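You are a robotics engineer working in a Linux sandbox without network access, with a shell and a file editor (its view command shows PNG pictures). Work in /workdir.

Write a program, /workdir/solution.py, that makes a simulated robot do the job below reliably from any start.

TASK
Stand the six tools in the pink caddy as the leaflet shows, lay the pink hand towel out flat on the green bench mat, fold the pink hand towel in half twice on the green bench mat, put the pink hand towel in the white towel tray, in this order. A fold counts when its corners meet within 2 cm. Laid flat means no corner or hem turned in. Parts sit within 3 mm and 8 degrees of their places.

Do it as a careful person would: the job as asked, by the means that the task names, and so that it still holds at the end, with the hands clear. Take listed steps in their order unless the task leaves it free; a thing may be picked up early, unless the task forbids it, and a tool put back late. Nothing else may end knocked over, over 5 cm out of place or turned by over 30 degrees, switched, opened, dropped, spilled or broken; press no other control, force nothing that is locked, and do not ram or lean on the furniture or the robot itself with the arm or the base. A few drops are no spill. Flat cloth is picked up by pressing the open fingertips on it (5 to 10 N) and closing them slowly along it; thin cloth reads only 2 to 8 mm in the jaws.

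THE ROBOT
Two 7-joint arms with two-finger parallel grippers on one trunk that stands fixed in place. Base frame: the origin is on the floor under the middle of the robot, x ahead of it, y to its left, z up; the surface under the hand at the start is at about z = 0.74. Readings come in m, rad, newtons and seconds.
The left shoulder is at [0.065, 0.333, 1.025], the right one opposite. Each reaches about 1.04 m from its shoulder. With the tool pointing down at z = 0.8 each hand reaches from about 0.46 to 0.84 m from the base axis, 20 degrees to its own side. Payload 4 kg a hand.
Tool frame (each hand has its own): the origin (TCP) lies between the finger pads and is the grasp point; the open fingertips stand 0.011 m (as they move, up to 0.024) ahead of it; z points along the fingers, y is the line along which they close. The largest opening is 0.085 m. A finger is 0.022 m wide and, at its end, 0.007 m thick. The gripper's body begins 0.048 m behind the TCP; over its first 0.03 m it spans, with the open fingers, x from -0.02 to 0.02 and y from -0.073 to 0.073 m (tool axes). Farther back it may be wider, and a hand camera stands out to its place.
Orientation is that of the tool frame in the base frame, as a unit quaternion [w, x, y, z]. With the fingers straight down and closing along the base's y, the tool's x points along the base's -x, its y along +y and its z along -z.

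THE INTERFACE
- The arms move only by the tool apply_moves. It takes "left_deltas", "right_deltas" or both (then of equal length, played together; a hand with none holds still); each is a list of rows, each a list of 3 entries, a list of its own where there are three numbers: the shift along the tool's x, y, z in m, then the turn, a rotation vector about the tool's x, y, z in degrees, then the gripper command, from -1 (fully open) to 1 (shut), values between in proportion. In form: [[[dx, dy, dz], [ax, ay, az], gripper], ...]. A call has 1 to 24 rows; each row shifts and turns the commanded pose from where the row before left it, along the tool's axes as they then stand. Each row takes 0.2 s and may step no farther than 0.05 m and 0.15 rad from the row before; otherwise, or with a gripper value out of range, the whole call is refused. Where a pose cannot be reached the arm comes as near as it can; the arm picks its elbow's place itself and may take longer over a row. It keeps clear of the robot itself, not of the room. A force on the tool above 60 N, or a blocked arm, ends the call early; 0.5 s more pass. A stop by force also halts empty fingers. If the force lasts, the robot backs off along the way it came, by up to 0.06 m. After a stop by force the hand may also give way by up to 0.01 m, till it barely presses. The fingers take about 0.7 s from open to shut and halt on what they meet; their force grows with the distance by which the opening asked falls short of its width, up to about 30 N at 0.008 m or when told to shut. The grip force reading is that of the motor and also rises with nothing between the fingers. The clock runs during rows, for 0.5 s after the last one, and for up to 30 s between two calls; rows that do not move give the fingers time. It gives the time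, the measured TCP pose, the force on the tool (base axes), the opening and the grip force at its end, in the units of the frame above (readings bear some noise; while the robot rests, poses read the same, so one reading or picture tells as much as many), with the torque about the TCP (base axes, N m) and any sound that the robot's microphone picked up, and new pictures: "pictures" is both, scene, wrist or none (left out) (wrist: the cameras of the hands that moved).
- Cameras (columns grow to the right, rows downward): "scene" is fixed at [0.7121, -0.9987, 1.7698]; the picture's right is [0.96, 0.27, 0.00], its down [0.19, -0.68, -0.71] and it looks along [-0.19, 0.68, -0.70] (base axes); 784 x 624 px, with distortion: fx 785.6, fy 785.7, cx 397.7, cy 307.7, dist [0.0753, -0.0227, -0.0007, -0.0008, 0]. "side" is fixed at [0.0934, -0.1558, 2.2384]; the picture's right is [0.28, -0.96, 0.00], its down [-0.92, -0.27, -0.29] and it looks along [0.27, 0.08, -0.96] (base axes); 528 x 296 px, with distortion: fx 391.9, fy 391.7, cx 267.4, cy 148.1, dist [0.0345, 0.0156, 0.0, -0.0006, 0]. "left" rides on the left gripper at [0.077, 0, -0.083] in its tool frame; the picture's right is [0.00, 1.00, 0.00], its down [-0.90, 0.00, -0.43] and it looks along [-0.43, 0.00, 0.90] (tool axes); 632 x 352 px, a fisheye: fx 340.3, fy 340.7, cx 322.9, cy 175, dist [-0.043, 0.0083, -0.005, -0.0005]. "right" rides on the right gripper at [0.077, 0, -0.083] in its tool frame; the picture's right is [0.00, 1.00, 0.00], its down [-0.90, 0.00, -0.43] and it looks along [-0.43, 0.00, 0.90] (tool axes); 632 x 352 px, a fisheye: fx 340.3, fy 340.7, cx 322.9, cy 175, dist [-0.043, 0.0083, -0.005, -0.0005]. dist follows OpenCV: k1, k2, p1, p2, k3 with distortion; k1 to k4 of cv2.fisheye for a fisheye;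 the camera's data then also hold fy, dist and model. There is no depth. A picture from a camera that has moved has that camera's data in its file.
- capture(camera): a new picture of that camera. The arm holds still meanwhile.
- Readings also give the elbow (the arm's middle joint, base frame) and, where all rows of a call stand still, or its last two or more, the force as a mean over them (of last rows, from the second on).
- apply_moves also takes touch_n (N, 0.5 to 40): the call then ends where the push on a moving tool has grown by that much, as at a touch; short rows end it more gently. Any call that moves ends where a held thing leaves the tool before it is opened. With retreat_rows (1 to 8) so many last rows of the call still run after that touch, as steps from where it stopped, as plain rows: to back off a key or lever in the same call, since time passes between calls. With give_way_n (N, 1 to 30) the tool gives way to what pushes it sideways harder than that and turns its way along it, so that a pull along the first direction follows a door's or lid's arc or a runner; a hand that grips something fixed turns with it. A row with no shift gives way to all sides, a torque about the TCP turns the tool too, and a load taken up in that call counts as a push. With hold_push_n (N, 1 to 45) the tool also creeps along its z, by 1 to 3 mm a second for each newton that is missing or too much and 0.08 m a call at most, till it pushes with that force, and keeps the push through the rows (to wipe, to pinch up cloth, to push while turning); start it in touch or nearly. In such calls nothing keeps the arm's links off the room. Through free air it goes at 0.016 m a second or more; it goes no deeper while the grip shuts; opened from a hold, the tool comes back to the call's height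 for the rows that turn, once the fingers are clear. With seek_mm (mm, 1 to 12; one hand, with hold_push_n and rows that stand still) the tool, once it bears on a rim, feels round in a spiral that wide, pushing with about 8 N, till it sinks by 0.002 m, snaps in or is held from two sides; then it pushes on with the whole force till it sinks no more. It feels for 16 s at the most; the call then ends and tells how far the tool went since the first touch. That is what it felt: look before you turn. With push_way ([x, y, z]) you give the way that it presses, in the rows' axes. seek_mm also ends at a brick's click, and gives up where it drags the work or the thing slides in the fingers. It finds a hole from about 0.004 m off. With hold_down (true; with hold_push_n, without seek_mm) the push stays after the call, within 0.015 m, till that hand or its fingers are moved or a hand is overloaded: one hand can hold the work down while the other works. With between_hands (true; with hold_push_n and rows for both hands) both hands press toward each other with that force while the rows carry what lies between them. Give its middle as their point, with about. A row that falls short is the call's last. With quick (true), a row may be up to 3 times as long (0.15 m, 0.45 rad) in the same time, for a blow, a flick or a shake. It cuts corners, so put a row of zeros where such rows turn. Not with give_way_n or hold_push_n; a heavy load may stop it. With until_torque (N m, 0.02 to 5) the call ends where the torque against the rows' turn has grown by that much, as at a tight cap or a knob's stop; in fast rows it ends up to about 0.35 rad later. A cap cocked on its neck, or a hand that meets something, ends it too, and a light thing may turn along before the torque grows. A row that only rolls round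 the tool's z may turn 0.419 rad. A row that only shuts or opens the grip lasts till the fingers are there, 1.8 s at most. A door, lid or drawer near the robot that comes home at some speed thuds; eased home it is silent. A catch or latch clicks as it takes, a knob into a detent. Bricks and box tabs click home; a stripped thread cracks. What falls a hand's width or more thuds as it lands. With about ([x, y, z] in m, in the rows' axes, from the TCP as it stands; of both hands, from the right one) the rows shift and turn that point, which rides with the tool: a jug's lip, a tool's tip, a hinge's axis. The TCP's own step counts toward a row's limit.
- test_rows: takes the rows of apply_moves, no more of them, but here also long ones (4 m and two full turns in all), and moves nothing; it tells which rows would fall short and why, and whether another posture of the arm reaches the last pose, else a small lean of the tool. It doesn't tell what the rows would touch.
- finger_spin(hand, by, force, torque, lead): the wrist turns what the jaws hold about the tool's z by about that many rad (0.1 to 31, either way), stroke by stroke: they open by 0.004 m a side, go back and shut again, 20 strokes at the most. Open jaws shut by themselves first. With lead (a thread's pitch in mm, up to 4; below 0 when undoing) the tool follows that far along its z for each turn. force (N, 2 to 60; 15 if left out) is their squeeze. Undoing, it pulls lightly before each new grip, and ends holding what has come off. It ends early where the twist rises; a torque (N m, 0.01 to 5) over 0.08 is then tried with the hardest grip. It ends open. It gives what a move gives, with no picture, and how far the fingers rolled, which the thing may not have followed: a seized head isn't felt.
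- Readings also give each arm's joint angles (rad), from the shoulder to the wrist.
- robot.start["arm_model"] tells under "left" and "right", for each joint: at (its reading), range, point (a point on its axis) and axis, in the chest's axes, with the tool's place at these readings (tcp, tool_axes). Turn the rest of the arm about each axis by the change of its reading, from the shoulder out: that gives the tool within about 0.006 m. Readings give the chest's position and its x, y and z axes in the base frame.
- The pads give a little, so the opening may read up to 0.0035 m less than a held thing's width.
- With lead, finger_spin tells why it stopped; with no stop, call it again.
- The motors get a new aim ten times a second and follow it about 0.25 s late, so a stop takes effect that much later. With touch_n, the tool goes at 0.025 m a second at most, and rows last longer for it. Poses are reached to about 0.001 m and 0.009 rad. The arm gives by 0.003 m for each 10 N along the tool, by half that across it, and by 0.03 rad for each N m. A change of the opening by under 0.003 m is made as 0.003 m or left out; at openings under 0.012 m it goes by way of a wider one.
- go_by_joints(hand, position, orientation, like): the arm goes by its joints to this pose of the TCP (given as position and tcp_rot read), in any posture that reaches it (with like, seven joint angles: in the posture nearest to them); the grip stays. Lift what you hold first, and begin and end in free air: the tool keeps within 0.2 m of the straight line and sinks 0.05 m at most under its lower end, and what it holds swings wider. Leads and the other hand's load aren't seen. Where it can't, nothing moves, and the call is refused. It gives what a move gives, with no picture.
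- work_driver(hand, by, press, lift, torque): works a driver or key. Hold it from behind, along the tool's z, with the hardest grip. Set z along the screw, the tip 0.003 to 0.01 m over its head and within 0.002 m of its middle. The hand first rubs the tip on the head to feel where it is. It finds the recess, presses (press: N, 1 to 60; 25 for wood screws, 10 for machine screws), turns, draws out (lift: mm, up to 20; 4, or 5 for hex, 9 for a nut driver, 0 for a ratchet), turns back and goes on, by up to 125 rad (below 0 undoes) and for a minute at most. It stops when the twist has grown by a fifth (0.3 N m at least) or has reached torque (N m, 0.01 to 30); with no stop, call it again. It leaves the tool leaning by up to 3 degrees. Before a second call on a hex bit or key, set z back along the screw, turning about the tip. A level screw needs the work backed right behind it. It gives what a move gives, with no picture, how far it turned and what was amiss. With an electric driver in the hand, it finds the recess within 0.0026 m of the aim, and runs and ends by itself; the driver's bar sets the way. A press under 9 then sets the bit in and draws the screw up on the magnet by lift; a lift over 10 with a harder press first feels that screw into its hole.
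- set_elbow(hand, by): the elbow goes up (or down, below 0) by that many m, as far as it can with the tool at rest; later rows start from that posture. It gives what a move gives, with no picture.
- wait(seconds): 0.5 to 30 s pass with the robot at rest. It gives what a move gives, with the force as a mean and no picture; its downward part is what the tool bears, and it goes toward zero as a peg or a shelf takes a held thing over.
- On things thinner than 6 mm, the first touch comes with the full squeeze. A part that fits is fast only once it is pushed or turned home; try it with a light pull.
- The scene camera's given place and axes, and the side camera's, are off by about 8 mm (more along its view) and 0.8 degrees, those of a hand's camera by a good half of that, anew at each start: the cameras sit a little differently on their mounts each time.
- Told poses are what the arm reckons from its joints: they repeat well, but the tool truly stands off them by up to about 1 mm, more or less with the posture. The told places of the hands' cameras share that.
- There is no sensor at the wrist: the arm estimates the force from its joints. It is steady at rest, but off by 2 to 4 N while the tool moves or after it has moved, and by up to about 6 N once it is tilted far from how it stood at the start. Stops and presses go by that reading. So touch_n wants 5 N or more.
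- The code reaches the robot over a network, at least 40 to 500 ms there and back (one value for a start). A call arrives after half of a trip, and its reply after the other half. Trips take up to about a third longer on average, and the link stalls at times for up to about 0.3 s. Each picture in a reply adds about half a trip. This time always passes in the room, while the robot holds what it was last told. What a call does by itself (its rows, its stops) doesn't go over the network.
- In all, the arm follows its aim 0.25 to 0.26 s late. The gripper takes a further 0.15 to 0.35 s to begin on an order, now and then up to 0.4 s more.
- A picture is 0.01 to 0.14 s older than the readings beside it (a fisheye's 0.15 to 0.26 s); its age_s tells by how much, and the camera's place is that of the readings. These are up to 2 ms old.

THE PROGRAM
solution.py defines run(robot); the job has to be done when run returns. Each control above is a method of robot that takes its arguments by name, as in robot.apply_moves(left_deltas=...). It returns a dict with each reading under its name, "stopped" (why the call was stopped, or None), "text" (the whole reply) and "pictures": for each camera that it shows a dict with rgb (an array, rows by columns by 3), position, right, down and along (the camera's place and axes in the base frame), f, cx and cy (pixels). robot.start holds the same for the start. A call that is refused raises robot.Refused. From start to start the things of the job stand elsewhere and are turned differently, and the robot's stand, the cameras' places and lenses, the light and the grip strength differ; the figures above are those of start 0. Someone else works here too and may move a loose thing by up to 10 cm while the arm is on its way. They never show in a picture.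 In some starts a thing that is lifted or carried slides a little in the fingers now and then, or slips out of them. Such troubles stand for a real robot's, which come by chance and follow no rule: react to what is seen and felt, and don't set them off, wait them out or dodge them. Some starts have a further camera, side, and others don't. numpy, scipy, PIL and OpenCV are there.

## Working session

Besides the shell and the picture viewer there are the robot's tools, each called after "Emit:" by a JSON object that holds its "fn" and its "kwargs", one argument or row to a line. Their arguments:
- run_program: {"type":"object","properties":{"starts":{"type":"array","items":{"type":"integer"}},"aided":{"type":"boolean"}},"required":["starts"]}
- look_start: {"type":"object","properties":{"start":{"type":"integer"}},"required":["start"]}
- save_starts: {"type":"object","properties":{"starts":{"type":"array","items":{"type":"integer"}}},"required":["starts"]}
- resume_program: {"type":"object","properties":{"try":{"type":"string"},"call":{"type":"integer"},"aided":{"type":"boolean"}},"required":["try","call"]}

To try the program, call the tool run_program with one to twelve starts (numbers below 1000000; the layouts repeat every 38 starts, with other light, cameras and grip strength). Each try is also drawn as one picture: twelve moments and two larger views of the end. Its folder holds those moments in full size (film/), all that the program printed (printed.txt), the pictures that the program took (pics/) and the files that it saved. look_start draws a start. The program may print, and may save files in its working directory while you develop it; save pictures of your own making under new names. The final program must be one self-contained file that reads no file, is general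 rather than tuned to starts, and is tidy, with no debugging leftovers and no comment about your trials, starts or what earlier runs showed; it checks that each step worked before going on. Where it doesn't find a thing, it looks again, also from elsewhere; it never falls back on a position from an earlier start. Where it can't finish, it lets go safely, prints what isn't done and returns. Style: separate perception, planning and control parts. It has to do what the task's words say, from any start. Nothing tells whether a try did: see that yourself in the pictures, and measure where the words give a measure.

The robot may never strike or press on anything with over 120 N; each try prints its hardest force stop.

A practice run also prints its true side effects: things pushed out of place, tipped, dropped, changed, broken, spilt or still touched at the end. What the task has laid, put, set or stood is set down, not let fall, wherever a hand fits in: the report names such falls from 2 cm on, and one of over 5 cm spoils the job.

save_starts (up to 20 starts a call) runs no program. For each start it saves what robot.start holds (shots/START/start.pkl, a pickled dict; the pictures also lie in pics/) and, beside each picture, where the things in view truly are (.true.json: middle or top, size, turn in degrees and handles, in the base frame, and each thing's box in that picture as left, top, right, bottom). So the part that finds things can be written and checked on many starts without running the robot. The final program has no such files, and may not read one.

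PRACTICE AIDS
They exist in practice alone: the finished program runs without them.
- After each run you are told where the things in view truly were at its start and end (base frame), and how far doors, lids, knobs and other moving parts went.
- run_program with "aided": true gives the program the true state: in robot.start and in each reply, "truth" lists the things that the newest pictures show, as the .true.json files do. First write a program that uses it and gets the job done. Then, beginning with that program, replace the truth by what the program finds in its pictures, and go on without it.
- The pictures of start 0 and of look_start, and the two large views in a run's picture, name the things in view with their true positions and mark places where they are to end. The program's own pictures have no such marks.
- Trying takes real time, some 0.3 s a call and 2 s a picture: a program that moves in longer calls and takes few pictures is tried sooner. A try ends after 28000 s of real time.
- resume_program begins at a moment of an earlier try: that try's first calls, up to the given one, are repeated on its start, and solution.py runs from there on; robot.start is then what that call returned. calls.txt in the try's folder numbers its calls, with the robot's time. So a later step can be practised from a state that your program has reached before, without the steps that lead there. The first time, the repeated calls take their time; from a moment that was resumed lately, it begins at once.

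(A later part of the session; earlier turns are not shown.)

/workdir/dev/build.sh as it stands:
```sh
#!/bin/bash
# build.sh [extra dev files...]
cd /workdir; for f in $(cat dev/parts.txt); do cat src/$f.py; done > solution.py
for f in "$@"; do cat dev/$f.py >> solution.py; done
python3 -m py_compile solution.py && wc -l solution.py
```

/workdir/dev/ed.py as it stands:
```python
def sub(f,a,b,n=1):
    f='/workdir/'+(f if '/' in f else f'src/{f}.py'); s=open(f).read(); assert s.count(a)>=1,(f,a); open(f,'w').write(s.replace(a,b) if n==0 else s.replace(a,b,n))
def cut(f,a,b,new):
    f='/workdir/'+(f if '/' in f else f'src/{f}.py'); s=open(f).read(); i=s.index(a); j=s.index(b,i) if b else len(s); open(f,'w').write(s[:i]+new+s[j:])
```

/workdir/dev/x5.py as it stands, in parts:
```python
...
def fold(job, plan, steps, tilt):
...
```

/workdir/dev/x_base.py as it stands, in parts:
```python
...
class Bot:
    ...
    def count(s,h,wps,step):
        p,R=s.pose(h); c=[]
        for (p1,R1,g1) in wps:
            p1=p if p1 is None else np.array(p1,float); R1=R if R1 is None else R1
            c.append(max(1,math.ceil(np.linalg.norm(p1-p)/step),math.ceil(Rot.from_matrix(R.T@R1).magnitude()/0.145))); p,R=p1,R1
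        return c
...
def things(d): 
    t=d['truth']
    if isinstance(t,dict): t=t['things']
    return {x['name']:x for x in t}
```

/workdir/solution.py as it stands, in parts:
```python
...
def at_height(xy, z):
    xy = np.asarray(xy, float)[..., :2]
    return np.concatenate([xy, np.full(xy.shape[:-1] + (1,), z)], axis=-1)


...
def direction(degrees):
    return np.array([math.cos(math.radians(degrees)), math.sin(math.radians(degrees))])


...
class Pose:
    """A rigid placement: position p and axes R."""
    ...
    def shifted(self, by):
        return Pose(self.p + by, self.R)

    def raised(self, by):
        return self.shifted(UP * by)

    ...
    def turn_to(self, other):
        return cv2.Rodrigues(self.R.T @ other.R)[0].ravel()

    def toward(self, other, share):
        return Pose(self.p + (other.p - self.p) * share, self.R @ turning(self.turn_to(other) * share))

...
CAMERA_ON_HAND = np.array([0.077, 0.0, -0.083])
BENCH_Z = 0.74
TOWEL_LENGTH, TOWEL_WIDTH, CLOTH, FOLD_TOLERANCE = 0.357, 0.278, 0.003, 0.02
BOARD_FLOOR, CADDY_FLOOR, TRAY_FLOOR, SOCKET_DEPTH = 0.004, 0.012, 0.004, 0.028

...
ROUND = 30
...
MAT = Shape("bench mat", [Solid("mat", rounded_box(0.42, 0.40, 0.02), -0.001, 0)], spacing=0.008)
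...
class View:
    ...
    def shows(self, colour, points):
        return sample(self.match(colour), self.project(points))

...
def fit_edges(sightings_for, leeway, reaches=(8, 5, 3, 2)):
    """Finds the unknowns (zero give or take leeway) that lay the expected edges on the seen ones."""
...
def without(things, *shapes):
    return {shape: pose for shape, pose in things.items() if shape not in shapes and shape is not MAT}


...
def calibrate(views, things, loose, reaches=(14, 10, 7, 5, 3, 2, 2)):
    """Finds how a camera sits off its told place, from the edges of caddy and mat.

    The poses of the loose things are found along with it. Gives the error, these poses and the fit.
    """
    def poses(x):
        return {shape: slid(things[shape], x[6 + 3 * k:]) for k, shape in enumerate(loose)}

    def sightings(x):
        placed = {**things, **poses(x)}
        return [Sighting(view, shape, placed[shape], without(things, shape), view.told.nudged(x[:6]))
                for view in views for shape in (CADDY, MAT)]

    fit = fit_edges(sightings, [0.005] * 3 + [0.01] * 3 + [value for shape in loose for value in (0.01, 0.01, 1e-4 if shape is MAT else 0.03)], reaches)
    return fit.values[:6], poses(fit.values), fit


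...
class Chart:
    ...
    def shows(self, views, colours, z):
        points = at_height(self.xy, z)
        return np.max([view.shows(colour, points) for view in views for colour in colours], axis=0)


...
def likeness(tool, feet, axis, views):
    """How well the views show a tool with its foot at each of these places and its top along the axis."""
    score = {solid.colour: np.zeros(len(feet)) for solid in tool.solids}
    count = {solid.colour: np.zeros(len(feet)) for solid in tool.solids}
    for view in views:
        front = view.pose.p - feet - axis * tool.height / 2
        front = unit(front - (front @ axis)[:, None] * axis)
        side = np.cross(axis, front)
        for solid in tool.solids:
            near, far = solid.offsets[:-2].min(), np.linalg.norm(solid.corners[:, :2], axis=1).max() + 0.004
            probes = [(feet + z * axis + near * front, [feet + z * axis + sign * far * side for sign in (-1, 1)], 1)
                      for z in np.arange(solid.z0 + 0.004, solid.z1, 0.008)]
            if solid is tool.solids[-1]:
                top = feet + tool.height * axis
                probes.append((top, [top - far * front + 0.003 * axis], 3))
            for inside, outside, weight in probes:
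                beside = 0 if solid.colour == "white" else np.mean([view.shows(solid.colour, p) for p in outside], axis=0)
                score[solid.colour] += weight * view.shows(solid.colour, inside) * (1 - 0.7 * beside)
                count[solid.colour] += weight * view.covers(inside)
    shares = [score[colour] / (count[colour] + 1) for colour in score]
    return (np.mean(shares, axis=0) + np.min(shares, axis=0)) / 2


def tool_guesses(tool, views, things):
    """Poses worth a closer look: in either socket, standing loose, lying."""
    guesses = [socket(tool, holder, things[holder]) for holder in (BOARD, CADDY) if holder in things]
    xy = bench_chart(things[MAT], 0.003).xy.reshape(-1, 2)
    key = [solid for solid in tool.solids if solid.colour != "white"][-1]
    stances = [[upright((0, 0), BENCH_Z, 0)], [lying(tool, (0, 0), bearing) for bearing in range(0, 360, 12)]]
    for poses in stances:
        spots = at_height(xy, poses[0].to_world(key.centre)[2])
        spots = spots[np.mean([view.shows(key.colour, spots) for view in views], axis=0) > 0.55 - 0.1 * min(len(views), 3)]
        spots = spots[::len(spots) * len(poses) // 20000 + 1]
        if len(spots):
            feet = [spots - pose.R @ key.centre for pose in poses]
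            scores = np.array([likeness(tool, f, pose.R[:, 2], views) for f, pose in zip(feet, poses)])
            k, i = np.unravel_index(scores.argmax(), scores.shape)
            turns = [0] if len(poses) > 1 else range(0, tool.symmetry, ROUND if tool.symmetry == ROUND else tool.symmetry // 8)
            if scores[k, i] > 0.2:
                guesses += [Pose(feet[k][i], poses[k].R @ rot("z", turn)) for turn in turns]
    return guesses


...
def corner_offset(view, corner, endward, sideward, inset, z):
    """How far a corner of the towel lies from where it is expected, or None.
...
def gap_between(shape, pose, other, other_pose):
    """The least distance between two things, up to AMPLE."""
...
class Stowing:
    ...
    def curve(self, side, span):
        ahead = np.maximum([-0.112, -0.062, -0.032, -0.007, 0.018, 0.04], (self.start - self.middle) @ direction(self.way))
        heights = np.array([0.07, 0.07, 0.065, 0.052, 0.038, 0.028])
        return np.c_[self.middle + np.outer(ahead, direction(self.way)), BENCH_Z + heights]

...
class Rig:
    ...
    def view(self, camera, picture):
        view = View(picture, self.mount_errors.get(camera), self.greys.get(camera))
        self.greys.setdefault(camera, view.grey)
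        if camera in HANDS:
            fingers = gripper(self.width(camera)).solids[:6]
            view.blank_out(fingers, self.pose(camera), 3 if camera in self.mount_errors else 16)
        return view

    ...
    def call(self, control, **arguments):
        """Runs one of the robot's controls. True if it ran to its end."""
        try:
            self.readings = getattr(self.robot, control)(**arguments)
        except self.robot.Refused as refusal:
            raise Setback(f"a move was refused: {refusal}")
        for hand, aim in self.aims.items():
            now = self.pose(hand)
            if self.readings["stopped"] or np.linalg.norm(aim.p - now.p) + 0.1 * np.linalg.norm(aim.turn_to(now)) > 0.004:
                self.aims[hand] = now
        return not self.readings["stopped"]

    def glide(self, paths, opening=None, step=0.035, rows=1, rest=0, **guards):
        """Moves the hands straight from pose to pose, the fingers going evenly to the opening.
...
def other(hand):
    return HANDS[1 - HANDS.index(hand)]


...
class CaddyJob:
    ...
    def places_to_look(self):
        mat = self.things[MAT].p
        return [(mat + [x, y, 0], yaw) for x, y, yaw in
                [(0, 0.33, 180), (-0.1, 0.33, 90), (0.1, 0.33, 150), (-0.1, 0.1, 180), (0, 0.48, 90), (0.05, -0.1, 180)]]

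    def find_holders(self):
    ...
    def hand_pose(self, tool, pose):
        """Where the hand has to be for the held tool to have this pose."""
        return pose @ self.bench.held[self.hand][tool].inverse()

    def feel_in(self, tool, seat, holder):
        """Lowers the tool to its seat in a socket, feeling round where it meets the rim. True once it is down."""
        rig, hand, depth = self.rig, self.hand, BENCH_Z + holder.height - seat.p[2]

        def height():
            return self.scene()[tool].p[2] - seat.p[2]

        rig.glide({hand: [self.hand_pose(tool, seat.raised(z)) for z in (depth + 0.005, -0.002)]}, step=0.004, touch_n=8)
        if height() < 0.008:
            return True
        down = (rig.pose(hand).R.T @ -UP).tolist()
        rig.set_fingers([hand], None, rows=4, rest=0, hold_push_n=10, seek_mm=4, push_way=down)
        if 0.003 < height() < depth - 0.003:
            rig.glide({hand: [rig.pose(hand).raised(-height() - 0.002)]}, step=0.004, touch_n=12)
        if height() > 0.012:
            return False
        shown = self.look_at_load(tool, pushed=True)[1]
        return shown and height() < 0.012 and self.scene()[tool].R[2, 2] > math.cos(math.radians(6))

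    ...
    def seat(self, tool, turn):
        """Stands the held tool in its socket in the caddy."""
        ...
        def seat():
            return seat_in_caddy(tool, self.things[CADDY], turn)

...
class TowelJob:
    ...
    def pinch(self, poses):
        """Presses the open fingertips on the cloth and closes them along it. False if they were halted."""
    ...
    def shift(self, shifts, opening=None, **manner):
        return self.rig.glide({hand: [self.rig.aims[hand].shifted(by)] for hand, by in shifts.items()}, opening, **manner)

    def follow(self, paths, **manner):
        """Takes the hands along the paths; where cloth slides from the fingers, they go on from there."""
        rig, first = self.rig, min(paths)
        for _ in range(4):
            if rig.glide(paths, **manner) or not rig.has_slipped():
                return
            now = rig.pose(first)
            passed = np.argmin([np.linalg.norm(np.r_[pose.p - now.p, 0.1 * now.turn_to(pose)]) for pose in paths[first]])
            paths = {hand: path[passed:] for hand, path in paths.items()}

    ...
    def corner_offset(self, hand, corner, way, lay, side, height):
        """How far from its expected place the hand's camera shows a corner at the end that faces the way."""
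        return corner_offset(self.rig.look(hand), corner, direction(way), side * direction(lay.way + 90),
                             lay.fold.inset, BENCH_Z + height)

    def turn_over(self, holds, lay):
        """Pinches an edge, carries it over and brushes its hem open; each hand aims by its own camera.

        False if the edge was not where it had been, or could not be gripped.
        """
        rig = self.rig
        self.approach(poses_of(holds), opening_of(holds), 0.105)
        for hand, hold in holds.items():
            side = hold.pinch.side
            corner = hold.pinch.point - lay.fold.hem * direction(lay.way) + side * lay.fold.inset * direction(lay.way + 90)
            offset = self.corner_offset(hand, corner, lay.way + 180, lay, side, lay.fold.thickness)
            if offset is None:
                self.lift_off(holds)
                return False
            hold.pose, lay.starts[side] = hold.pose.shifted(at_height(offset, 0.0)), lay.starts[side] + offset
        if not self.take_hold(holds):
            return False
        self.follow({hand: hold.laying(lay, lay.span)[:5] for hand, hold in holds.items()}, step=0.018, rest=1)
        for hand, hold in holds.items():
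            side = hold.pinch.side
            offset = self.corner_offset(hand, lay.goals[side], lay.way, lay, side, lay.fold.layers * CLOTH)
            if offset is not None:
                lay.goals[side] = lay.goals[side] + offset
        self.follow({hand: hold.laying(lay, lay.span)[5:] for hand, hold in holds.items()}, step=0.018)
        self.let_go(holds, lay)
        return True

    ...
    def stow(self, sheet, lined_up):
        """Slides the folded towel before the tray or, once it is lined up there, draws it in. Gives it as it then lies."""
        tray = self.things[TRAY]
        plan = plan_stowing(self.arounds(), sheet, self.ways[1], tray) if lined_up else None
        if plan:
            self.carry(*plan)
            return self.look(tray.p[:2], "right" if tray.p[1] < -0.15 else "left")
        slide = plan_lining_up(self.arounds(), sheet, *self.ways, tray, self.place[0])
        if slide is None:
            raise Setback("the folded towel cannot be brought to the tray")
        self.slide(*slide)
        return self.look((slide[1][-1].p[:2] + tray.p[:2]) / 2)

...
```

```bash
cd /workdir && cat src/d_plan.py src/d_kin.py; sed -n 30,95p src/b_model.py
```

```text
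# ---------------------------------------------------------------- keeping clear

AMPLE = 0.03
CEILING = BENCH_Z + CADDY_FLOOR + max(tool.height for tool in TOOLS) + 0.025
ORIGIN = Pose(np.zeros(3))


def lowest(load, pose):
    """The height of the lowest point of a load (shapes with their poses in the hand's frame)."""
    return min((pose @ place).to_world(shape.wireframe)[:, 2].min() for shape, place in load.items())


def gap_between(shape, pose, other, other_pose):
    """The least distance between two things, up to AMPLE."""
    relative = other_pose.inverse() @ pose
    if np.linalg.norm(relative.p) > shape.extent + other.extent + AMPLE:
        return AMPLE
    points = relative.to_world(shape.wireframe)
    low, high = other.wireframe.min(axis=0) - 0.05, other.wireframe.max(axis=0) + 0.05
    points = points[((points > low) & (points < high)).all(axis=1)]
    if not len(points):
        return AMPLE
    return min(AMPLE, other.gaps(points).min(), shape.gaps(relative.to_local(other.wireframe)).min())


class Surroundings:
    """What one arm has to keep clear of: things, furniture and the other arm."""

    def __init__(self, arm, things, other_arm=None, other_joints=None):
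        self.arm, self.mat, self.things = arm, things[MAT], without(things)
        self.other_balls = other_arm and other_arm.balls(other_joints)
        self.other_hand = other_arm and other_arm.forward(other_joints)[0]

    def fixed_gap(self, points, radii=0.0):
        return min((FURNITURE.gaps(self.mat.to_local(points)) - radii).min(), (ROBOT_STAND.gaps(points) - radii).min())

    def gap(self, pose, load, q=None, ignore=()):
        """The least distance from the hand and its load, and with q from the arm, to anything."""
        gaps = [AMPLE]
        for shape, place in load.items():
            gaps.append(self.fixed_gap((pose @ place).to_world(shape.wireframe)))
            gaps += [gap_between(shape, pose @ place, *thing) for thing in self.things.items() if thing[0] not in ignore]
            if self.other_hand:
                gaps.append(gap_between(shape, pose @ place, gripper(FULL_OPENING), self.other_hand))
        if q is not None:
            centres, radii = self.arm.balls(q)
            gaps.append(self.fixed_gap(centres[4:], radii[4:]))
            if self.other_balls:
                gaps.append(gap_of_balls((centres, radii), self.other_balls))
        return min(gaps)

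    def leaflet_gap(self, pose, load):
        return min(LEAFLET_SPACE.gaps(self.mat.to_local((pose @ place).to_world(shape.wireframe))).min()
                   for shape, place in load.items())

    def ascent(self, pose, load, extra=0.0):
        """Poses that lead from this one up to where the hand and its load pass over everything."""
        rise = CEILING + extra - lowest(load, pose)
        heights = np.linspace(0, rise, math.ceil(rise / 0.025) + 1)[1:] if rise > 0.005 else []
        return [self.arm.within_reach(pose.raised(height)) for height in heights]


def gap_of_balls(first, second):
    distances = np.linalg.norm(first[0][:, None] - second[0][None], axis=-1)
    return (distances - first[1][:, None] - second[1][None]).min()


@dataclass
class Route:
    """Straight moves up, a swing of the joints (or a straight move) to above the goal, straight moves down."""
    up: list
    over: Pose
    posture: np.ndarray
    down: list
    gap: float
    straight: bool


def plan_route(around, start, q, goal, load):
    """The clearest way from the start, with the joints at q, to the goal; None if there is none."""
    arm, best = around.arm, None
    for swing, extra in itertools.product((0.0, 0.5, -0.5), (0.0, 0.04, 0.1)):
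        up, down = around.ascent(start, load, extra), ([goal] + around.ascent(goal, load, extra))[::-1]
        lifted, posture = [q] + (arm.follow(q, up) or []), arm.posture(down[0], swing)
        if posture is None or arm.follow(posture, down[1:]) is None:
            continue
        count = math.ceil(np.abs(posture - lifted[-1]).max() / 0.15) + 2
        gap = AMPLE
        for q_now in np.linspace(lifted[-1], posture, count)[1:]:
            pose = arm.forward(q_now)[0]
            gap = min(gap, around.gap(pose, load, q_now), lowest(load, pose) - BENCH_Z - 0.05,
                      max(around.leaflet_gap(pose, load), 0.0) + 0.008)
        if best is None or gap > best.gap + 0.003:
            best = Route(up, down[0], posture, down[1:], gap, np.abs(posture - lifted[-1]).max() < 0.25)
        if gap > 0.012:
            break
    return best


def plan_journey(around, start, q, goal, load):
    """A clear route to the goal, or two by way of the open air over the mat; else None."""
    def clear(route):
        return route is not None and route.gap > 0.002

    direct = plan_route(around, start, q, goal, load)
    if clear(direct):
        return [direct]
    side = np.sign(around.arm.shoulder[1])
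    for y, x, share in itertools.product((0.2, 0.05), (-0.05, 0.05), (0.0, 1.0)):
        stop = Pose(around.mat.p + [x, side * y, 0.3], start.toward(goal, share).R)
        first = plan_route(around, start, q, stop, load)
        second = plan_route(around, first.over, first.posture, goal, load) if clear(first) else None
        if clear(second):
            return [first, second]
    return None


def plan_look(around, target, yaw, height, pitch=0.0):
    """A hand pose from which its camera sees the target from so high, clear of the fingers."""
    load = {gripper(FULL_OPENING): ORIGIN}
    toward_middle = unit(around.mat.p + [-0.1, 0.1, 0] - at_height(target, BENCH_Z))
    for retreat, lean in itertools.product((0.0, 0.04, 0.08, 0.14, 0.22), (0, 10, -10, 20)):
        R = hand_axes(yaw, pitch + lean)
        ray = R @ rot("y", -17) @ UP
        pose = Pose(at_height(target, BENCH_Z) + ray * height / ray[2] - R @ CAMERA_ON_HAND + retreat * toward_middle, R)
        pose = pose.raised(max(0.0, CEILING - lowest(load, pose)))
        q = around.arm.posture(pose)
        if q is not None and around.arm.joint_margin(q) > 0.1 and q[3] > 0.3:
            if min(around.gap(pose, load, q), around.leaflet_gap(pose, load) + 0.01) > 0.02:
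                return pose
    return None


# ---------------------------------------------------------------- gripping and standing tools

PLAY, PAD_LENGTH = 0.014, 0.025
BEST_MERIT = 0.02


@dataclass
class Grip:
    """The hand's turn and pitch against a tool, and how far from its foot the fingertips end."""
    turn: float
    pitch: float
    height: float

    def span(self, tool, length):
        """How far the tool reaches along the fingers' line, over that length from the fingertips up."""
        pieces = [solid for solid in tool.solids if solid.z1 > self.height and solid.z0 < self.height + length]
        return np.concatenate([solid.corners[:, :2] @ hand_axes(self.turn)[:2, 1] for solid in pieces])

    def width(self, tool):
        return np.ptp(self.span(tool, PAD_LENGTH))

    def opening(self, tool):
        """The opening with which the fingers come and go."""
        return np.ptp(self.span(tool, tool.height)) + PLAY

    def on(self, tool, pose):
        """The hand's pose for this grip on the tool."""
        R, span, width = hand_axes(self.turn, self.pitch), self.span(tool, PAD_LENGTH), self.width(tool)
        tips = np.array([[x, y, fingertip_reach(width)] for x in (-0.011, 0.011) for y in (-width / 2, width / 2)])
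        hand = pose @ Pose(R[:, 1] * (span.max() + span.min()) / 2 + UP * (self.height - (tips @ R[2]).min()), R)
        return hand.raised(max(0.0, BENCH_Z + 0.001 - hand.to_world(tips)[:, 2].min()))


def approach_merit(around, pose, opening, plumb, watched, carried=None):
    """How good it is to come down to this pose: room on the way, and a free view of the watched points.

    The last stretch, as long as plumb, has to be straight down. None if the pose will not do.
    """
    arm, hand = around.arm, gripper(opening)
    q = arm.posture(pose)
    if q is None or arm.joint_margin(q) < 0.12 or pose.R[2, 2] > -0.25:
        return None
    if np.linalg.norm(arm.within_reach(pose.raised(plumb)).p[:2] - pose.p[:2]) > 1e-4:
        return None
    low_things = [shape for shape in around.things if not isinstance(shape, Tool)]
    behind_fingers = pose.to_world(hand.wireframe[hand.wireframe[:, 2] < -0.02])
    gap = around.gap(pose, {hand: ORIGIN}, q, ignore=low_things)
    if min([gap, behind_fingers[:, 2].min() - BENCH_Z - 0.003]
           + [gap_between(hand, pose, shape, around.things[shape]) for shape in low_things]) < 0.0015:
        return None
    load = {hand: ORIGIN, **(carried or {})}
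    way = around.ascent(pose, load, 0.01)
    gap = min([gap] + [around.gap(step, load, ignore=low_things) for step in way[:5]])
    if gap < 0.0015 or arm.follow(q, way) is None:
        return None
    seen = in_sight(watched, pose.raised(plumb).to_world(CAMERA_ON_HAND), without(around.things, *low_things)).mean()
    return min(gap, 0.012) + 0.008 * seen + 0.2 * min(around.leaflet_gap(pose, {hand: ORIGIN}), 0.0)


def picking_merit(around, tool, pose, grip):
    body = pose.to_world(np.outer(np.linspace(0.4, 1.0, 6), UP * tool.height))
    return approach_merit(around, grip.on(tool, pose), grip.opening(tool), 0.03, body)


def seat_in_caddy(tool, caddy, turn):
    return socket(tool, CADDY, caddy) @ Pose(np.zeros(3), rot("z", turn))


def seating_merit(around, tool, held, opening, turn):
    seat = seat_in_caddy(tool, around.things[CADDY], turn)
    rim = socket(tool, CADDY, around.things[CADDY]).to_world(at_height(tool.hole, SOCKET_DEPTH))
    return approach_merit(around, seat @ held.inverse(), opening, CADDY.height, rim, {tool: held})


def plan_seating(around, tool, pose, tried=()):
    """The grip that serves best both to pick the tool and to stand it in the caddy, and its turn there."""
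    best, most = None, -np.inf
    height = tool.grip_height if stands(pose) else tool.lying_height or tool.grip_height
    for tilt in range(0 if stands(pose) else 40 if tool.lying_height else 32, 65, 8):
        if most > 2 * BEST_MERIT - 0.0004 * tilt - 0.002:
            break
        seatings = {}
        flats = tool.flats if stands(pose) else [tool.lying_flat]
        for flat, side, pitch in itertools.product(flats, (0, 180), {tilt, -tilt}):
            grip = Grip(flat + side, pitch, height)
            held = grip.on(tool, pose).inverse() @ pose
            picking = picking_merit(around, tool, pose, grip)
            for turn in range(0, 360, tool.symmetry) if picking is not None else ():
                key = ((grip.turn + turn) % 360, pitch)
                if key not in seatings:
                    seatings[key] = seating_merit(around, tool, held, grip.opening(tool), turn)
                if seatings[key] is not None and (grip, turn) not in tried:
                    twist = abs(wrap(seat_in_caddy(tool, around.things[CADDY], turn).yaw - pose.yaw)) * stands(pose)
                    merit = picking + seatings[key] - 0.0004 * tilt - 0.00001 * twist
                    if merit > most:
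                        best, most = (grip, turn), merit
    return best


def free_spots(things, count):
    """Places on the mat and beside it that are farthest from all things, the freest first."""
    chart = Chart(things[MAT].p[:2] + [-0.13, -0.1], things[MAT].p[:2] + [0.12, 0.5], 0.01)
    room = np.min([off_footprint(shape, pose, chart.xy) if stands(pose)
                   else np.linalg.norm(chart.xy - pose.to_world(UP * shape.height / 2)[:2], axis=-1) - shape.height / 2
                   for shape, pose in without(things).items()], axis=0)
    spots = []
    while len(spots) < count and room.max() > 0.03:
        spots.append(chart.xy[np.unravel_index(room.argmax(), room.shape)])
        room[np.linalg.norm(chart.xy - spots[-1], axis=-1) < 0.06] = 0
    return spots


def plan_relay(around, tool, pose):
    """For a tool that cannot go to the caddy from where it is: a grip, and a better place to set it down."""
    if stands(pose):
        grips = [Grip(flat + side, sign * tilt, tool.grip_height) for tilt in (0, 16, 32)
                 for flat in tool.flats for side in (0, 180) for sign in (1, -1)]
    else:
        grips = [Grip(tool.lying_flat + side, sign * tilt, 0.2 * tool.height) for tilt in (90, 100, 80, 110, 70, 120)
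                 for side in (0, 180) for sign in (1, -1)]
    merits = [picking_merit(around, tool, pose, grip) for grip in grips]
    grips = [grip for grip, merit in sorted(((g, m) for g, m in zip(grips, merits) if m is not None),
                                            key=lambda pair: -round(pair[1], 3))][:3]
    for spot in free_spots({**around.things, MAT: around.mat}, 6) if grips else ():
        toward_robot = heading(around.arm.shoulder[:2] - spot)
        for turn in (0, 30, -30, 60, -60, 90, -90, 120, -120):
            bearing = toward_robot + turn
            rest = (upright(spot, BENCH_Z, bearing) if stands(pose)
                    else lying(tool, spot - direction(bearing) * tool.height / 2, bearing))
            if min(gap_between(tool, rest, *thing) for thing in around.things.items()) < 0.012:
                continue
            grip = next((grip for grip in grips if picking_merit(around, tool, rest, grip) is not None), None)
            if grip and plan_seating(around, tool, rest):
                return grip, rest
    return None


# ======================================================================================
# Planning
# ======================================================================================

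class ArmModel:
    """Kinematics of one arm, from the model that the robot tells at the start."""

    def __init__(self, start, hand):
        model, chest = start["arm_model"][hand], np.array(start["chest position"])
        self.home = np.array(model["at"])
        self.limits = np.array(model["range"])
        self.points = np.array(model["point"]) + chest
        self.axes = unit(model["axis"])
        u, _, v = np.linalg.svd(np.array(model["tool_axes"]).T)
        self.tool = Pose(np.array(model["tcp"]) + chest, u @ v)
        self.shoulder = self.points[1]
        self.mirror = -np.sign(self.axes[0][2])

    def forward(self, q):
        """The tool's pose, and each joint's place and axis."""
        R, t = np.eye(3), np.zeros(3)
        points, axes = np.zeros((7, 3)), np.zeros((7, 3))
        for i, turn in enumerate((q - self.home)[:, None] * self.axes):
            points[i], axes[i] = R @ self.points[i] + t, R @ self.axes[i]
            R = R @ turning(turn)
            t = points[i] - R @ self.points[i]
        return Pose(t, R) @ self.tool, points, axes

    def refine(self, pose, q, locked=()):
        """Joint angles near q that reach the pose, or None."""
        q = np.array(q, float)
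        for _ in range(25):
            now, points, axes = self.forward(q)
            error = np.r_[pose.p - now.p, 0.3 * now.R @ now.turn_to(pose)]
            if np.linalg.norm(error) < 5e-4:
                return q
            (ax, ay, az), (x, y, z) = axes.T, (now.p - points).T
            J = np.array([ay * z - az * y, az * x - ax * z, ax * y - ay * x, 0.3 * ax, 0.3 * ay, 0.3 * az])
            J[:, list(locked)] = 0
            step = J.T @ np.linalg.solve(J @ J.T + 1e-4 * np.eye(6), error)
            q += step * min(1.0, 0.6 / (np.abs(step).max() + 1e-9))
        return None

    def posture(self, pose, swing=0.0):
        """The elbow-up posture for a pose (swing above 0 moves the elbow inward), or None."""
        wrist = pose.p - TCP_TO_WRIST * pose.R[:, 2] - self.shoulder
        span = np.linalg.norm(wrist)
        if not 0.245 < span < UPPER_ARM + FOREARM - 0.004:
            return None
        bend = math.acos((span ** 2 - UPPER_ARM ** 2 - FOREARM ** 2) / (2 * UPPER_ARM * FOREARM))
        lean = math.acos(wrist[2] / span) - math.asin(FOREARM * math.sin(bend) / span)
        q = np.array([-self.mirror * math.atan2(wrist[1], wrist[0]), lean, swing, bend, 0.0,
                      max(0.4, math.pi - lean - bend), 0.0])
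        now, _, axes = self.forward(q)
        x_now, x_goal = now.R[:, 0], pose.R[:, 0]
        q[6] = math.atan2(np.cross(x_now, x_goal) @ axes[6], x_now @ x_goal)
        q = self.refine(pose, q, locked=[2])
        if q is None:
            return None
        q[[4, 6]] = wrap(q[[4, 6]], 2 * math.pi)
        return q if self.joint_margin(q) > 0.03 else None

    def within_reach(self, pose):
        """The pose, drawn level toward the shoulder as far as the arm's length demands."""
        wrist = pose.p - TCP_TO_WRIST * pose.R[:, 2] - self.shoulder
        room = math.sqrt(max((UPPER_ARM + FOREARM - 0.012) ** 2 - wrist[2] ** 2, 0.0))
        return pose.shifted(unit(wrist * [1, 1, 0]) * min(0.0, room - np.linalg.norm(wrist[:2])))

    def balls(self, q):
        """Centres and radii of balls that cover the arm down to the gripper."""
        tool, points, _ = self.forward(q)
        knots = np.array([points[1], points[3], points[5], tool.to_world([0, 0, -0.2])])
        along = np.linspace(0, 3, 19)
        centres = np.stack([np.interp(along, range(4), knots[:, k]) for k in range(3)], axis=1)
        return centres, np.interp(along, [0, 0.3, 0.7, 1, 1.3, 1.7, 2, 2.5, 3],
                                  [0.075, 0.055, 0.055, 0.075, 0.052, 0.05, 0.068, 0.052, 0.047])

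    def joint_margin(self, q):
        return float(np.minimum(q - self.limits[:, 0], self.limits[:, 1] - q).min())

    def follow(self, q, poses):
        """The postures that the arm takes along straight moves through the poses, or None."""
        postures, now = [], self.forward(q)[0]
        for goal in poses:
            count = steps_between(now, goal, 0.06, 0.3)
            for i in range(count):
                q = self.refine(now.toward(goal, (i + 1) / count), q)
                if q is None or self.joint_margin(q) < 0.03:
                    return None
                postures.append(q)
            now = goal
        return postures


def steps_between(a, b, shift, turn):
    return max(1, math.ceil(np.linalg.norm(b.p - a.p) / shift), math.ceil(np.linalg.norm(a.turn_to(b)) / turn))

}


def ellipse(a, b, count=20):
    t = np.arange(count) * 2 * math.pi / count
    return np.c_[a * np.cos(t), b * np.sin(t)]


def circle(diameter):
    return ellipse(diameter / 2, diameter / 2)


def rounded_box(length, width, radius, count=4):
    corners = []
    for k, signs in enumerate([(1, 1), (-1, 1), (-1, -1), (1, -1)]):
        centre = np.array(signs) * [length / 2 - radius, width / 2 - radius]
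        corners += [centre + radius * direction(90 * k + t) for t in np.linspace(0, 90, count)]
    return np.array(corners)


def box(length, width):
    return np.array([(1, 1), (-1, 1), (-1, -1), (1, -1)]) * [length / 2, width / 2]


def hexagon(across_flats):
    return np.array([across_flats / math.sqrt(3) * direction(30 + 60 * k) for k in range(6)])


def triangle(to_side, to_tip):
    """An even triangle with cut tips; one tip points along +y."""
    half = (2 * to_side - to_tip) / math.sqrt(3)
    return np.array([to_tip * direction(t) + side * half * direction(t + 90)
                     for t in (90, 210, 330) for side in (-1, 1)])


def points_along(starts, ends, spacing):
    """Evenly spread points on straight edges, and the edges' directions there."""
    counts = np.maximum(1, np.round(np.linalg.norm(ends - starts, axis=1) / spacing)).astype(int)
    edge = np.repeat(np.arange(len(counts)), counts)
    share = (np.arange(len(edge)) - np.repeat(np.cumsum(counts) - counts, counts) + 0.5) / counts[edge]
    return starts[edge] + share[:, None] * (ends - starts)[edge], unit(ends - starts)[edge]


class Solid:
    """A convex piece of one colour: a section raised from z0 to z1, at the top scaled and shifted."""

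    def __init__(self, colour, section, z0, z1, taper=1.0, lean=(0.0, 0.0)):
        self.colour, self.section, self.z0, self.z1 = colour, section, z0, z1
        low, high = at_height(section, z0), at_height(section * taper + lean, z1)
        n = len(section)
        side = unit(np.cross(np.roll(low, -1, axis=0) - low, high - low))
        self.normals = np.vstack([side, -UP, UP])
        self.offsets = np.r_[(side * low).sum(axis=1), -z0, z1]
        self.corners = np.r_[low, high]
        self.centre = self.corners.mean(axis=0)
        index = np.arange(n)
        self.starts = np.r_[low, high, low]
        self.ends = np.r_[np.roll(low, -1, axis=0), np.roll(high, -1, axis=0), high]
        self.faces = np.c_[np.r_[index, index, index], np.r_[[n] * n, [n + 1] * n, np.roll(index, 1)]]

    def outline(self, eye, spacing):
        """Points and directions along the edges that bound the piece as seen from the eye."""
        facing = self.normals @ eye > self.offsets
        edges = facing[self.faces[:, 0]] != facing[self.faces[:, 1]]
        return points_along(self.starts[edges], self.ends[edges], spacing)
```

```bash
cd /workdir && cat > /tmp/e5.py <<'EOF'
exec(open('/workdir/dev/ed.py').read())
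sub('b_model','BOARD_FLOOR, CADDY_FLOOR, TRAY_FLOOR, SOCKET_DEPTH = 0.004, 0.012, 0.004, 0.028','BOARD_FLOOR, CADDY_FLOOR, SOCKET_DEPTH = 0.004, 0.012, 0.028')
sub('c_find','''                beside = 0 if solid.colour == "white" else np.mean([view.shows(solid.colour, p) for p in outside], axis=0)
''','''                beside = np.mean([view.shows(solid.colour, p) for p in outside], axis=0) * (solid.colour != "white")
''')
sub('c_find','''        spots = spots[np.mean([view.shows(key.colour, spots) for view in views], axis=0) > 0.55 - 0.1 * min(len(views), 3)]
''','''        shown = np.mean([view.shows(key.colour, spots) for view in views], axis=0)
        spots = spots[shown > 0.55 - 0.1 * min(len(views), 3)]
''')
sub('c_find','''            turns = [0] if len(poses) > 1 else range(0, tool.symmetry, ROUND if tool.symmetry == ROUND else tool.symmetry // 8)
''','''            turns = [0] if len(poses) > 1 or tool.symmetry == ROUND else range(0, tool.symmetry, tool.symmetry // 8)
''')
sub('c_fit','''    fit = fit_edges(sightings, [0.005] * 3 + [0.01] * 3 + [value for shape in loose for value in (0.01, 0.01, 1e-4 if shape is MAT else 0.03)], reaches)
''','''    leeways = [(0.005,) * 3, (0.01,) * 3] + [(0.01, 0.01, 1e-4 if shape is MAT else 0.03) for shape in loose]
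    fit = fit_edges(sightings, np.concatenate(leeways), reaches)
''')
sub('d_cloth','''        ahead = np.maximum([-0.112, -0.062, -0.032, -0.007, 0.018, 0.04], (self.start - self.middle) @ direction(self.way))
''','''        first = (self.start - self.middle) @ direction(self.way)
        ahead = np.maximum([-0.112, -0.062, -0.032, -0.007, 0.018, 0.04], first)
''')
sub('d_plan','''            gaps += [gap_between(shape, pose @ place, *thing) for thing in self.things.items() if thing[0] not in ignore]
''','''            gaps += [gap_between(shape, pose @ place, *thing) for thing in without(self.things, *ignore).items()]
''')
sub('d_plan','''        pose = Pose(at_height(target, BENCH_Z) + ray * height / ray[2] - R @ CAMERA_ON_HAND + retreat * toward_middle, R)
''','''        eye = at_height(target, BENCH_Z) + ray * height / ray[2] + retreat * toward_middle
        pose = Pose(eye - R @ CAMERA_ON_HAND, R)
''')
sub('a_core','''    def toward(self, other, share):''','''    def distance(self, other):
        """How far off another pose is, a radian counting as a tenth of a metre."""
        return np.linalg.norm(other.p - self.p) + 0.1 * np.linalg.norm(self.turn_to(other))

    def toward(self, other, share):''')
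sub('e_rig','''            now = self.pose(hand)
            if self.readings["stopped"] or np.linalg.norm(aim.p - now.p) + 0.1 * np.linalg.norm(aim.turn_to(now)) > 0.004:
                self.aims[hand] = now
''','''            if self.readings["stopped"] or aim.distance(self.pose(hand)) > 0.004:
                self.aims[hand] = self.pose(hand)
''')
sub('e_towel','''            now = rig.pose(first)
            passed = np.argmin([np.linalg.norm(np.r_[pose.p - now.p, 0.1 * now.turn_to(pose)]) for pose in paths[first]])
''','''            passed = np.argmin([rig.pose(first).distance(pose) for pose in paths[first]])
''')
sub('e_tools','''        mat = self.things[MAT].p
        return [(mat + [x, y, 0], yaw) for x, y, yaw in
                [(0, 0.33, 180), (-0.1, 0.33, 90), (0.1, 0.33, 150), (-0.1, 0.1, 180), (0, 0.48, 90), (0.05, -0.1, 180)]]
''','''        places = [(0, 0.33, 180), (-0.1, 0.33, 90), (0.1, 0.33, 150), (-0.1, 0.1, 180), (0, 0.48, 90), (0.05, -0.1, 180)]
        return [(self.things[MAT].p + [x, y, 0], yaw) for x, y, yaw in places]
'''.replace("        places = [(0, 0.33, 180), (-0.1, 0.33, 90), (0.1, 0.33, 150), (-0.1, 0.1, 180), (0, 0.48, 90), (0.05, -0.1, 180)]","        places = [(0, 0.33, 180), (-0.1, 0.33, 90), (0.1, 0.33, 150),\n                  (-0.1, 0.1, 180), (0, 0.48, 90), (0.05, -0.1, 180)]"))
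sub('e_tools','''        rig.glide({hand: [self.hand_pose(tool, seat.raised(z)) for z in (depth + 0.005, -0.002)]}, step=0.004, touch_n=8)
''','''        way_down = [self.hand_pose(tool, seat.raised(z)) for z in (depth + 0.005, -0.002)]
        rig.glide({hand: way_down}, step=0.004, touch_n=8)
''')
sub('e_towel','''        return self.rig.glide({hand: [self.rig.aims[hand].shifted(by)] for hand, by in shifts.items()}, opening, **manner)
''','''        goals = {hand: [self.rig.aims[hand].shifted(by)] for hand, by in shifts.items()}
        return self.rig.glide(goals, opening, **manner)
''')
sub('e_towel','''            side = hold.pinch.side
            corner = hold.pinch.point - lay.fold.hem * direction(lay.way) + side * lay.fold.inset * direction(lay.way + 90)
            offset = self.corner_offset(hand, corner, lay.way + 180, lay, side, lay.fold.thickness)
''','''            side, fold = hold.pinch.side, lay.fold
            corner = hold.pinch.point - fold.hem * direction(lay.way) + side * fold.inset * direction(lay.way + 90)
            offset = self.corner_offset(hand, corner, lay.way + 180, lay, side, fold.thickness)
''')
sub('e_towel','''"""Slides the folded towel before the tray or, once it is lined up there, draws it in. Gives it as it then lies."""''','''"""Slides the folded towel before the tray or, once it is lined up, draws it in. Gives it as it then lies."""''')
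sub('d_kin','''# ======================================================================================

class ArmModel''','''# ======================================================================================


class ArmModel''')
EOF
python3 /tmp/e5.py; dev/build.sh; awk 'length>120{print FILENAME": "FNR": "$0}' src/*.py; python3 dev/names.py; python3 - <<'EOF'
import re
s=open('/workdir/solution.py').read()
print([m.start() and s[:m.start()].count('\n') for m in re.finditer(r'\n{4,}',s)])
EOF
timeout 300 python3 dev/fake.py 067_start84 0 1 | tail -5; cp -r src src_bak_070; dev/build.sh hooks film lim
```

```text
2741 solution.py
undefined self top
unused ['run']
unused methods []
unknown self attrs []
[119, 1153]
SETBACK the towel does not lie flat
look [] 0 65
SETBACK the towel's corners do not come together
Stopped, as the towel's corners do not come together. Not done: laying the towel out flat; folding it twice; putting it in the tray.
end
2853 solution.py
```

```bash
cd /workdir && for f in src/a_core.py src/d_kin.py; do python3 - "$f" <<'EOF'
import sys
s=open(sys.argv[1]).read(); open(sys.argv[1],'w').write(s.rstrip('\n')+'\n')
EOF
done; rm -rf src_bak_070; cp -r src src_bak_070; dev/build.sh hooks film lim; python3 -c "import ast;ast.parse(open('/workdir/solution.py').read())"; df -h /workdir | tail -1; du -sh runs
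```

```text
2851 solution.py
/dev/vda        252G  5.6G   76G   7% /
3.9G	runs
```

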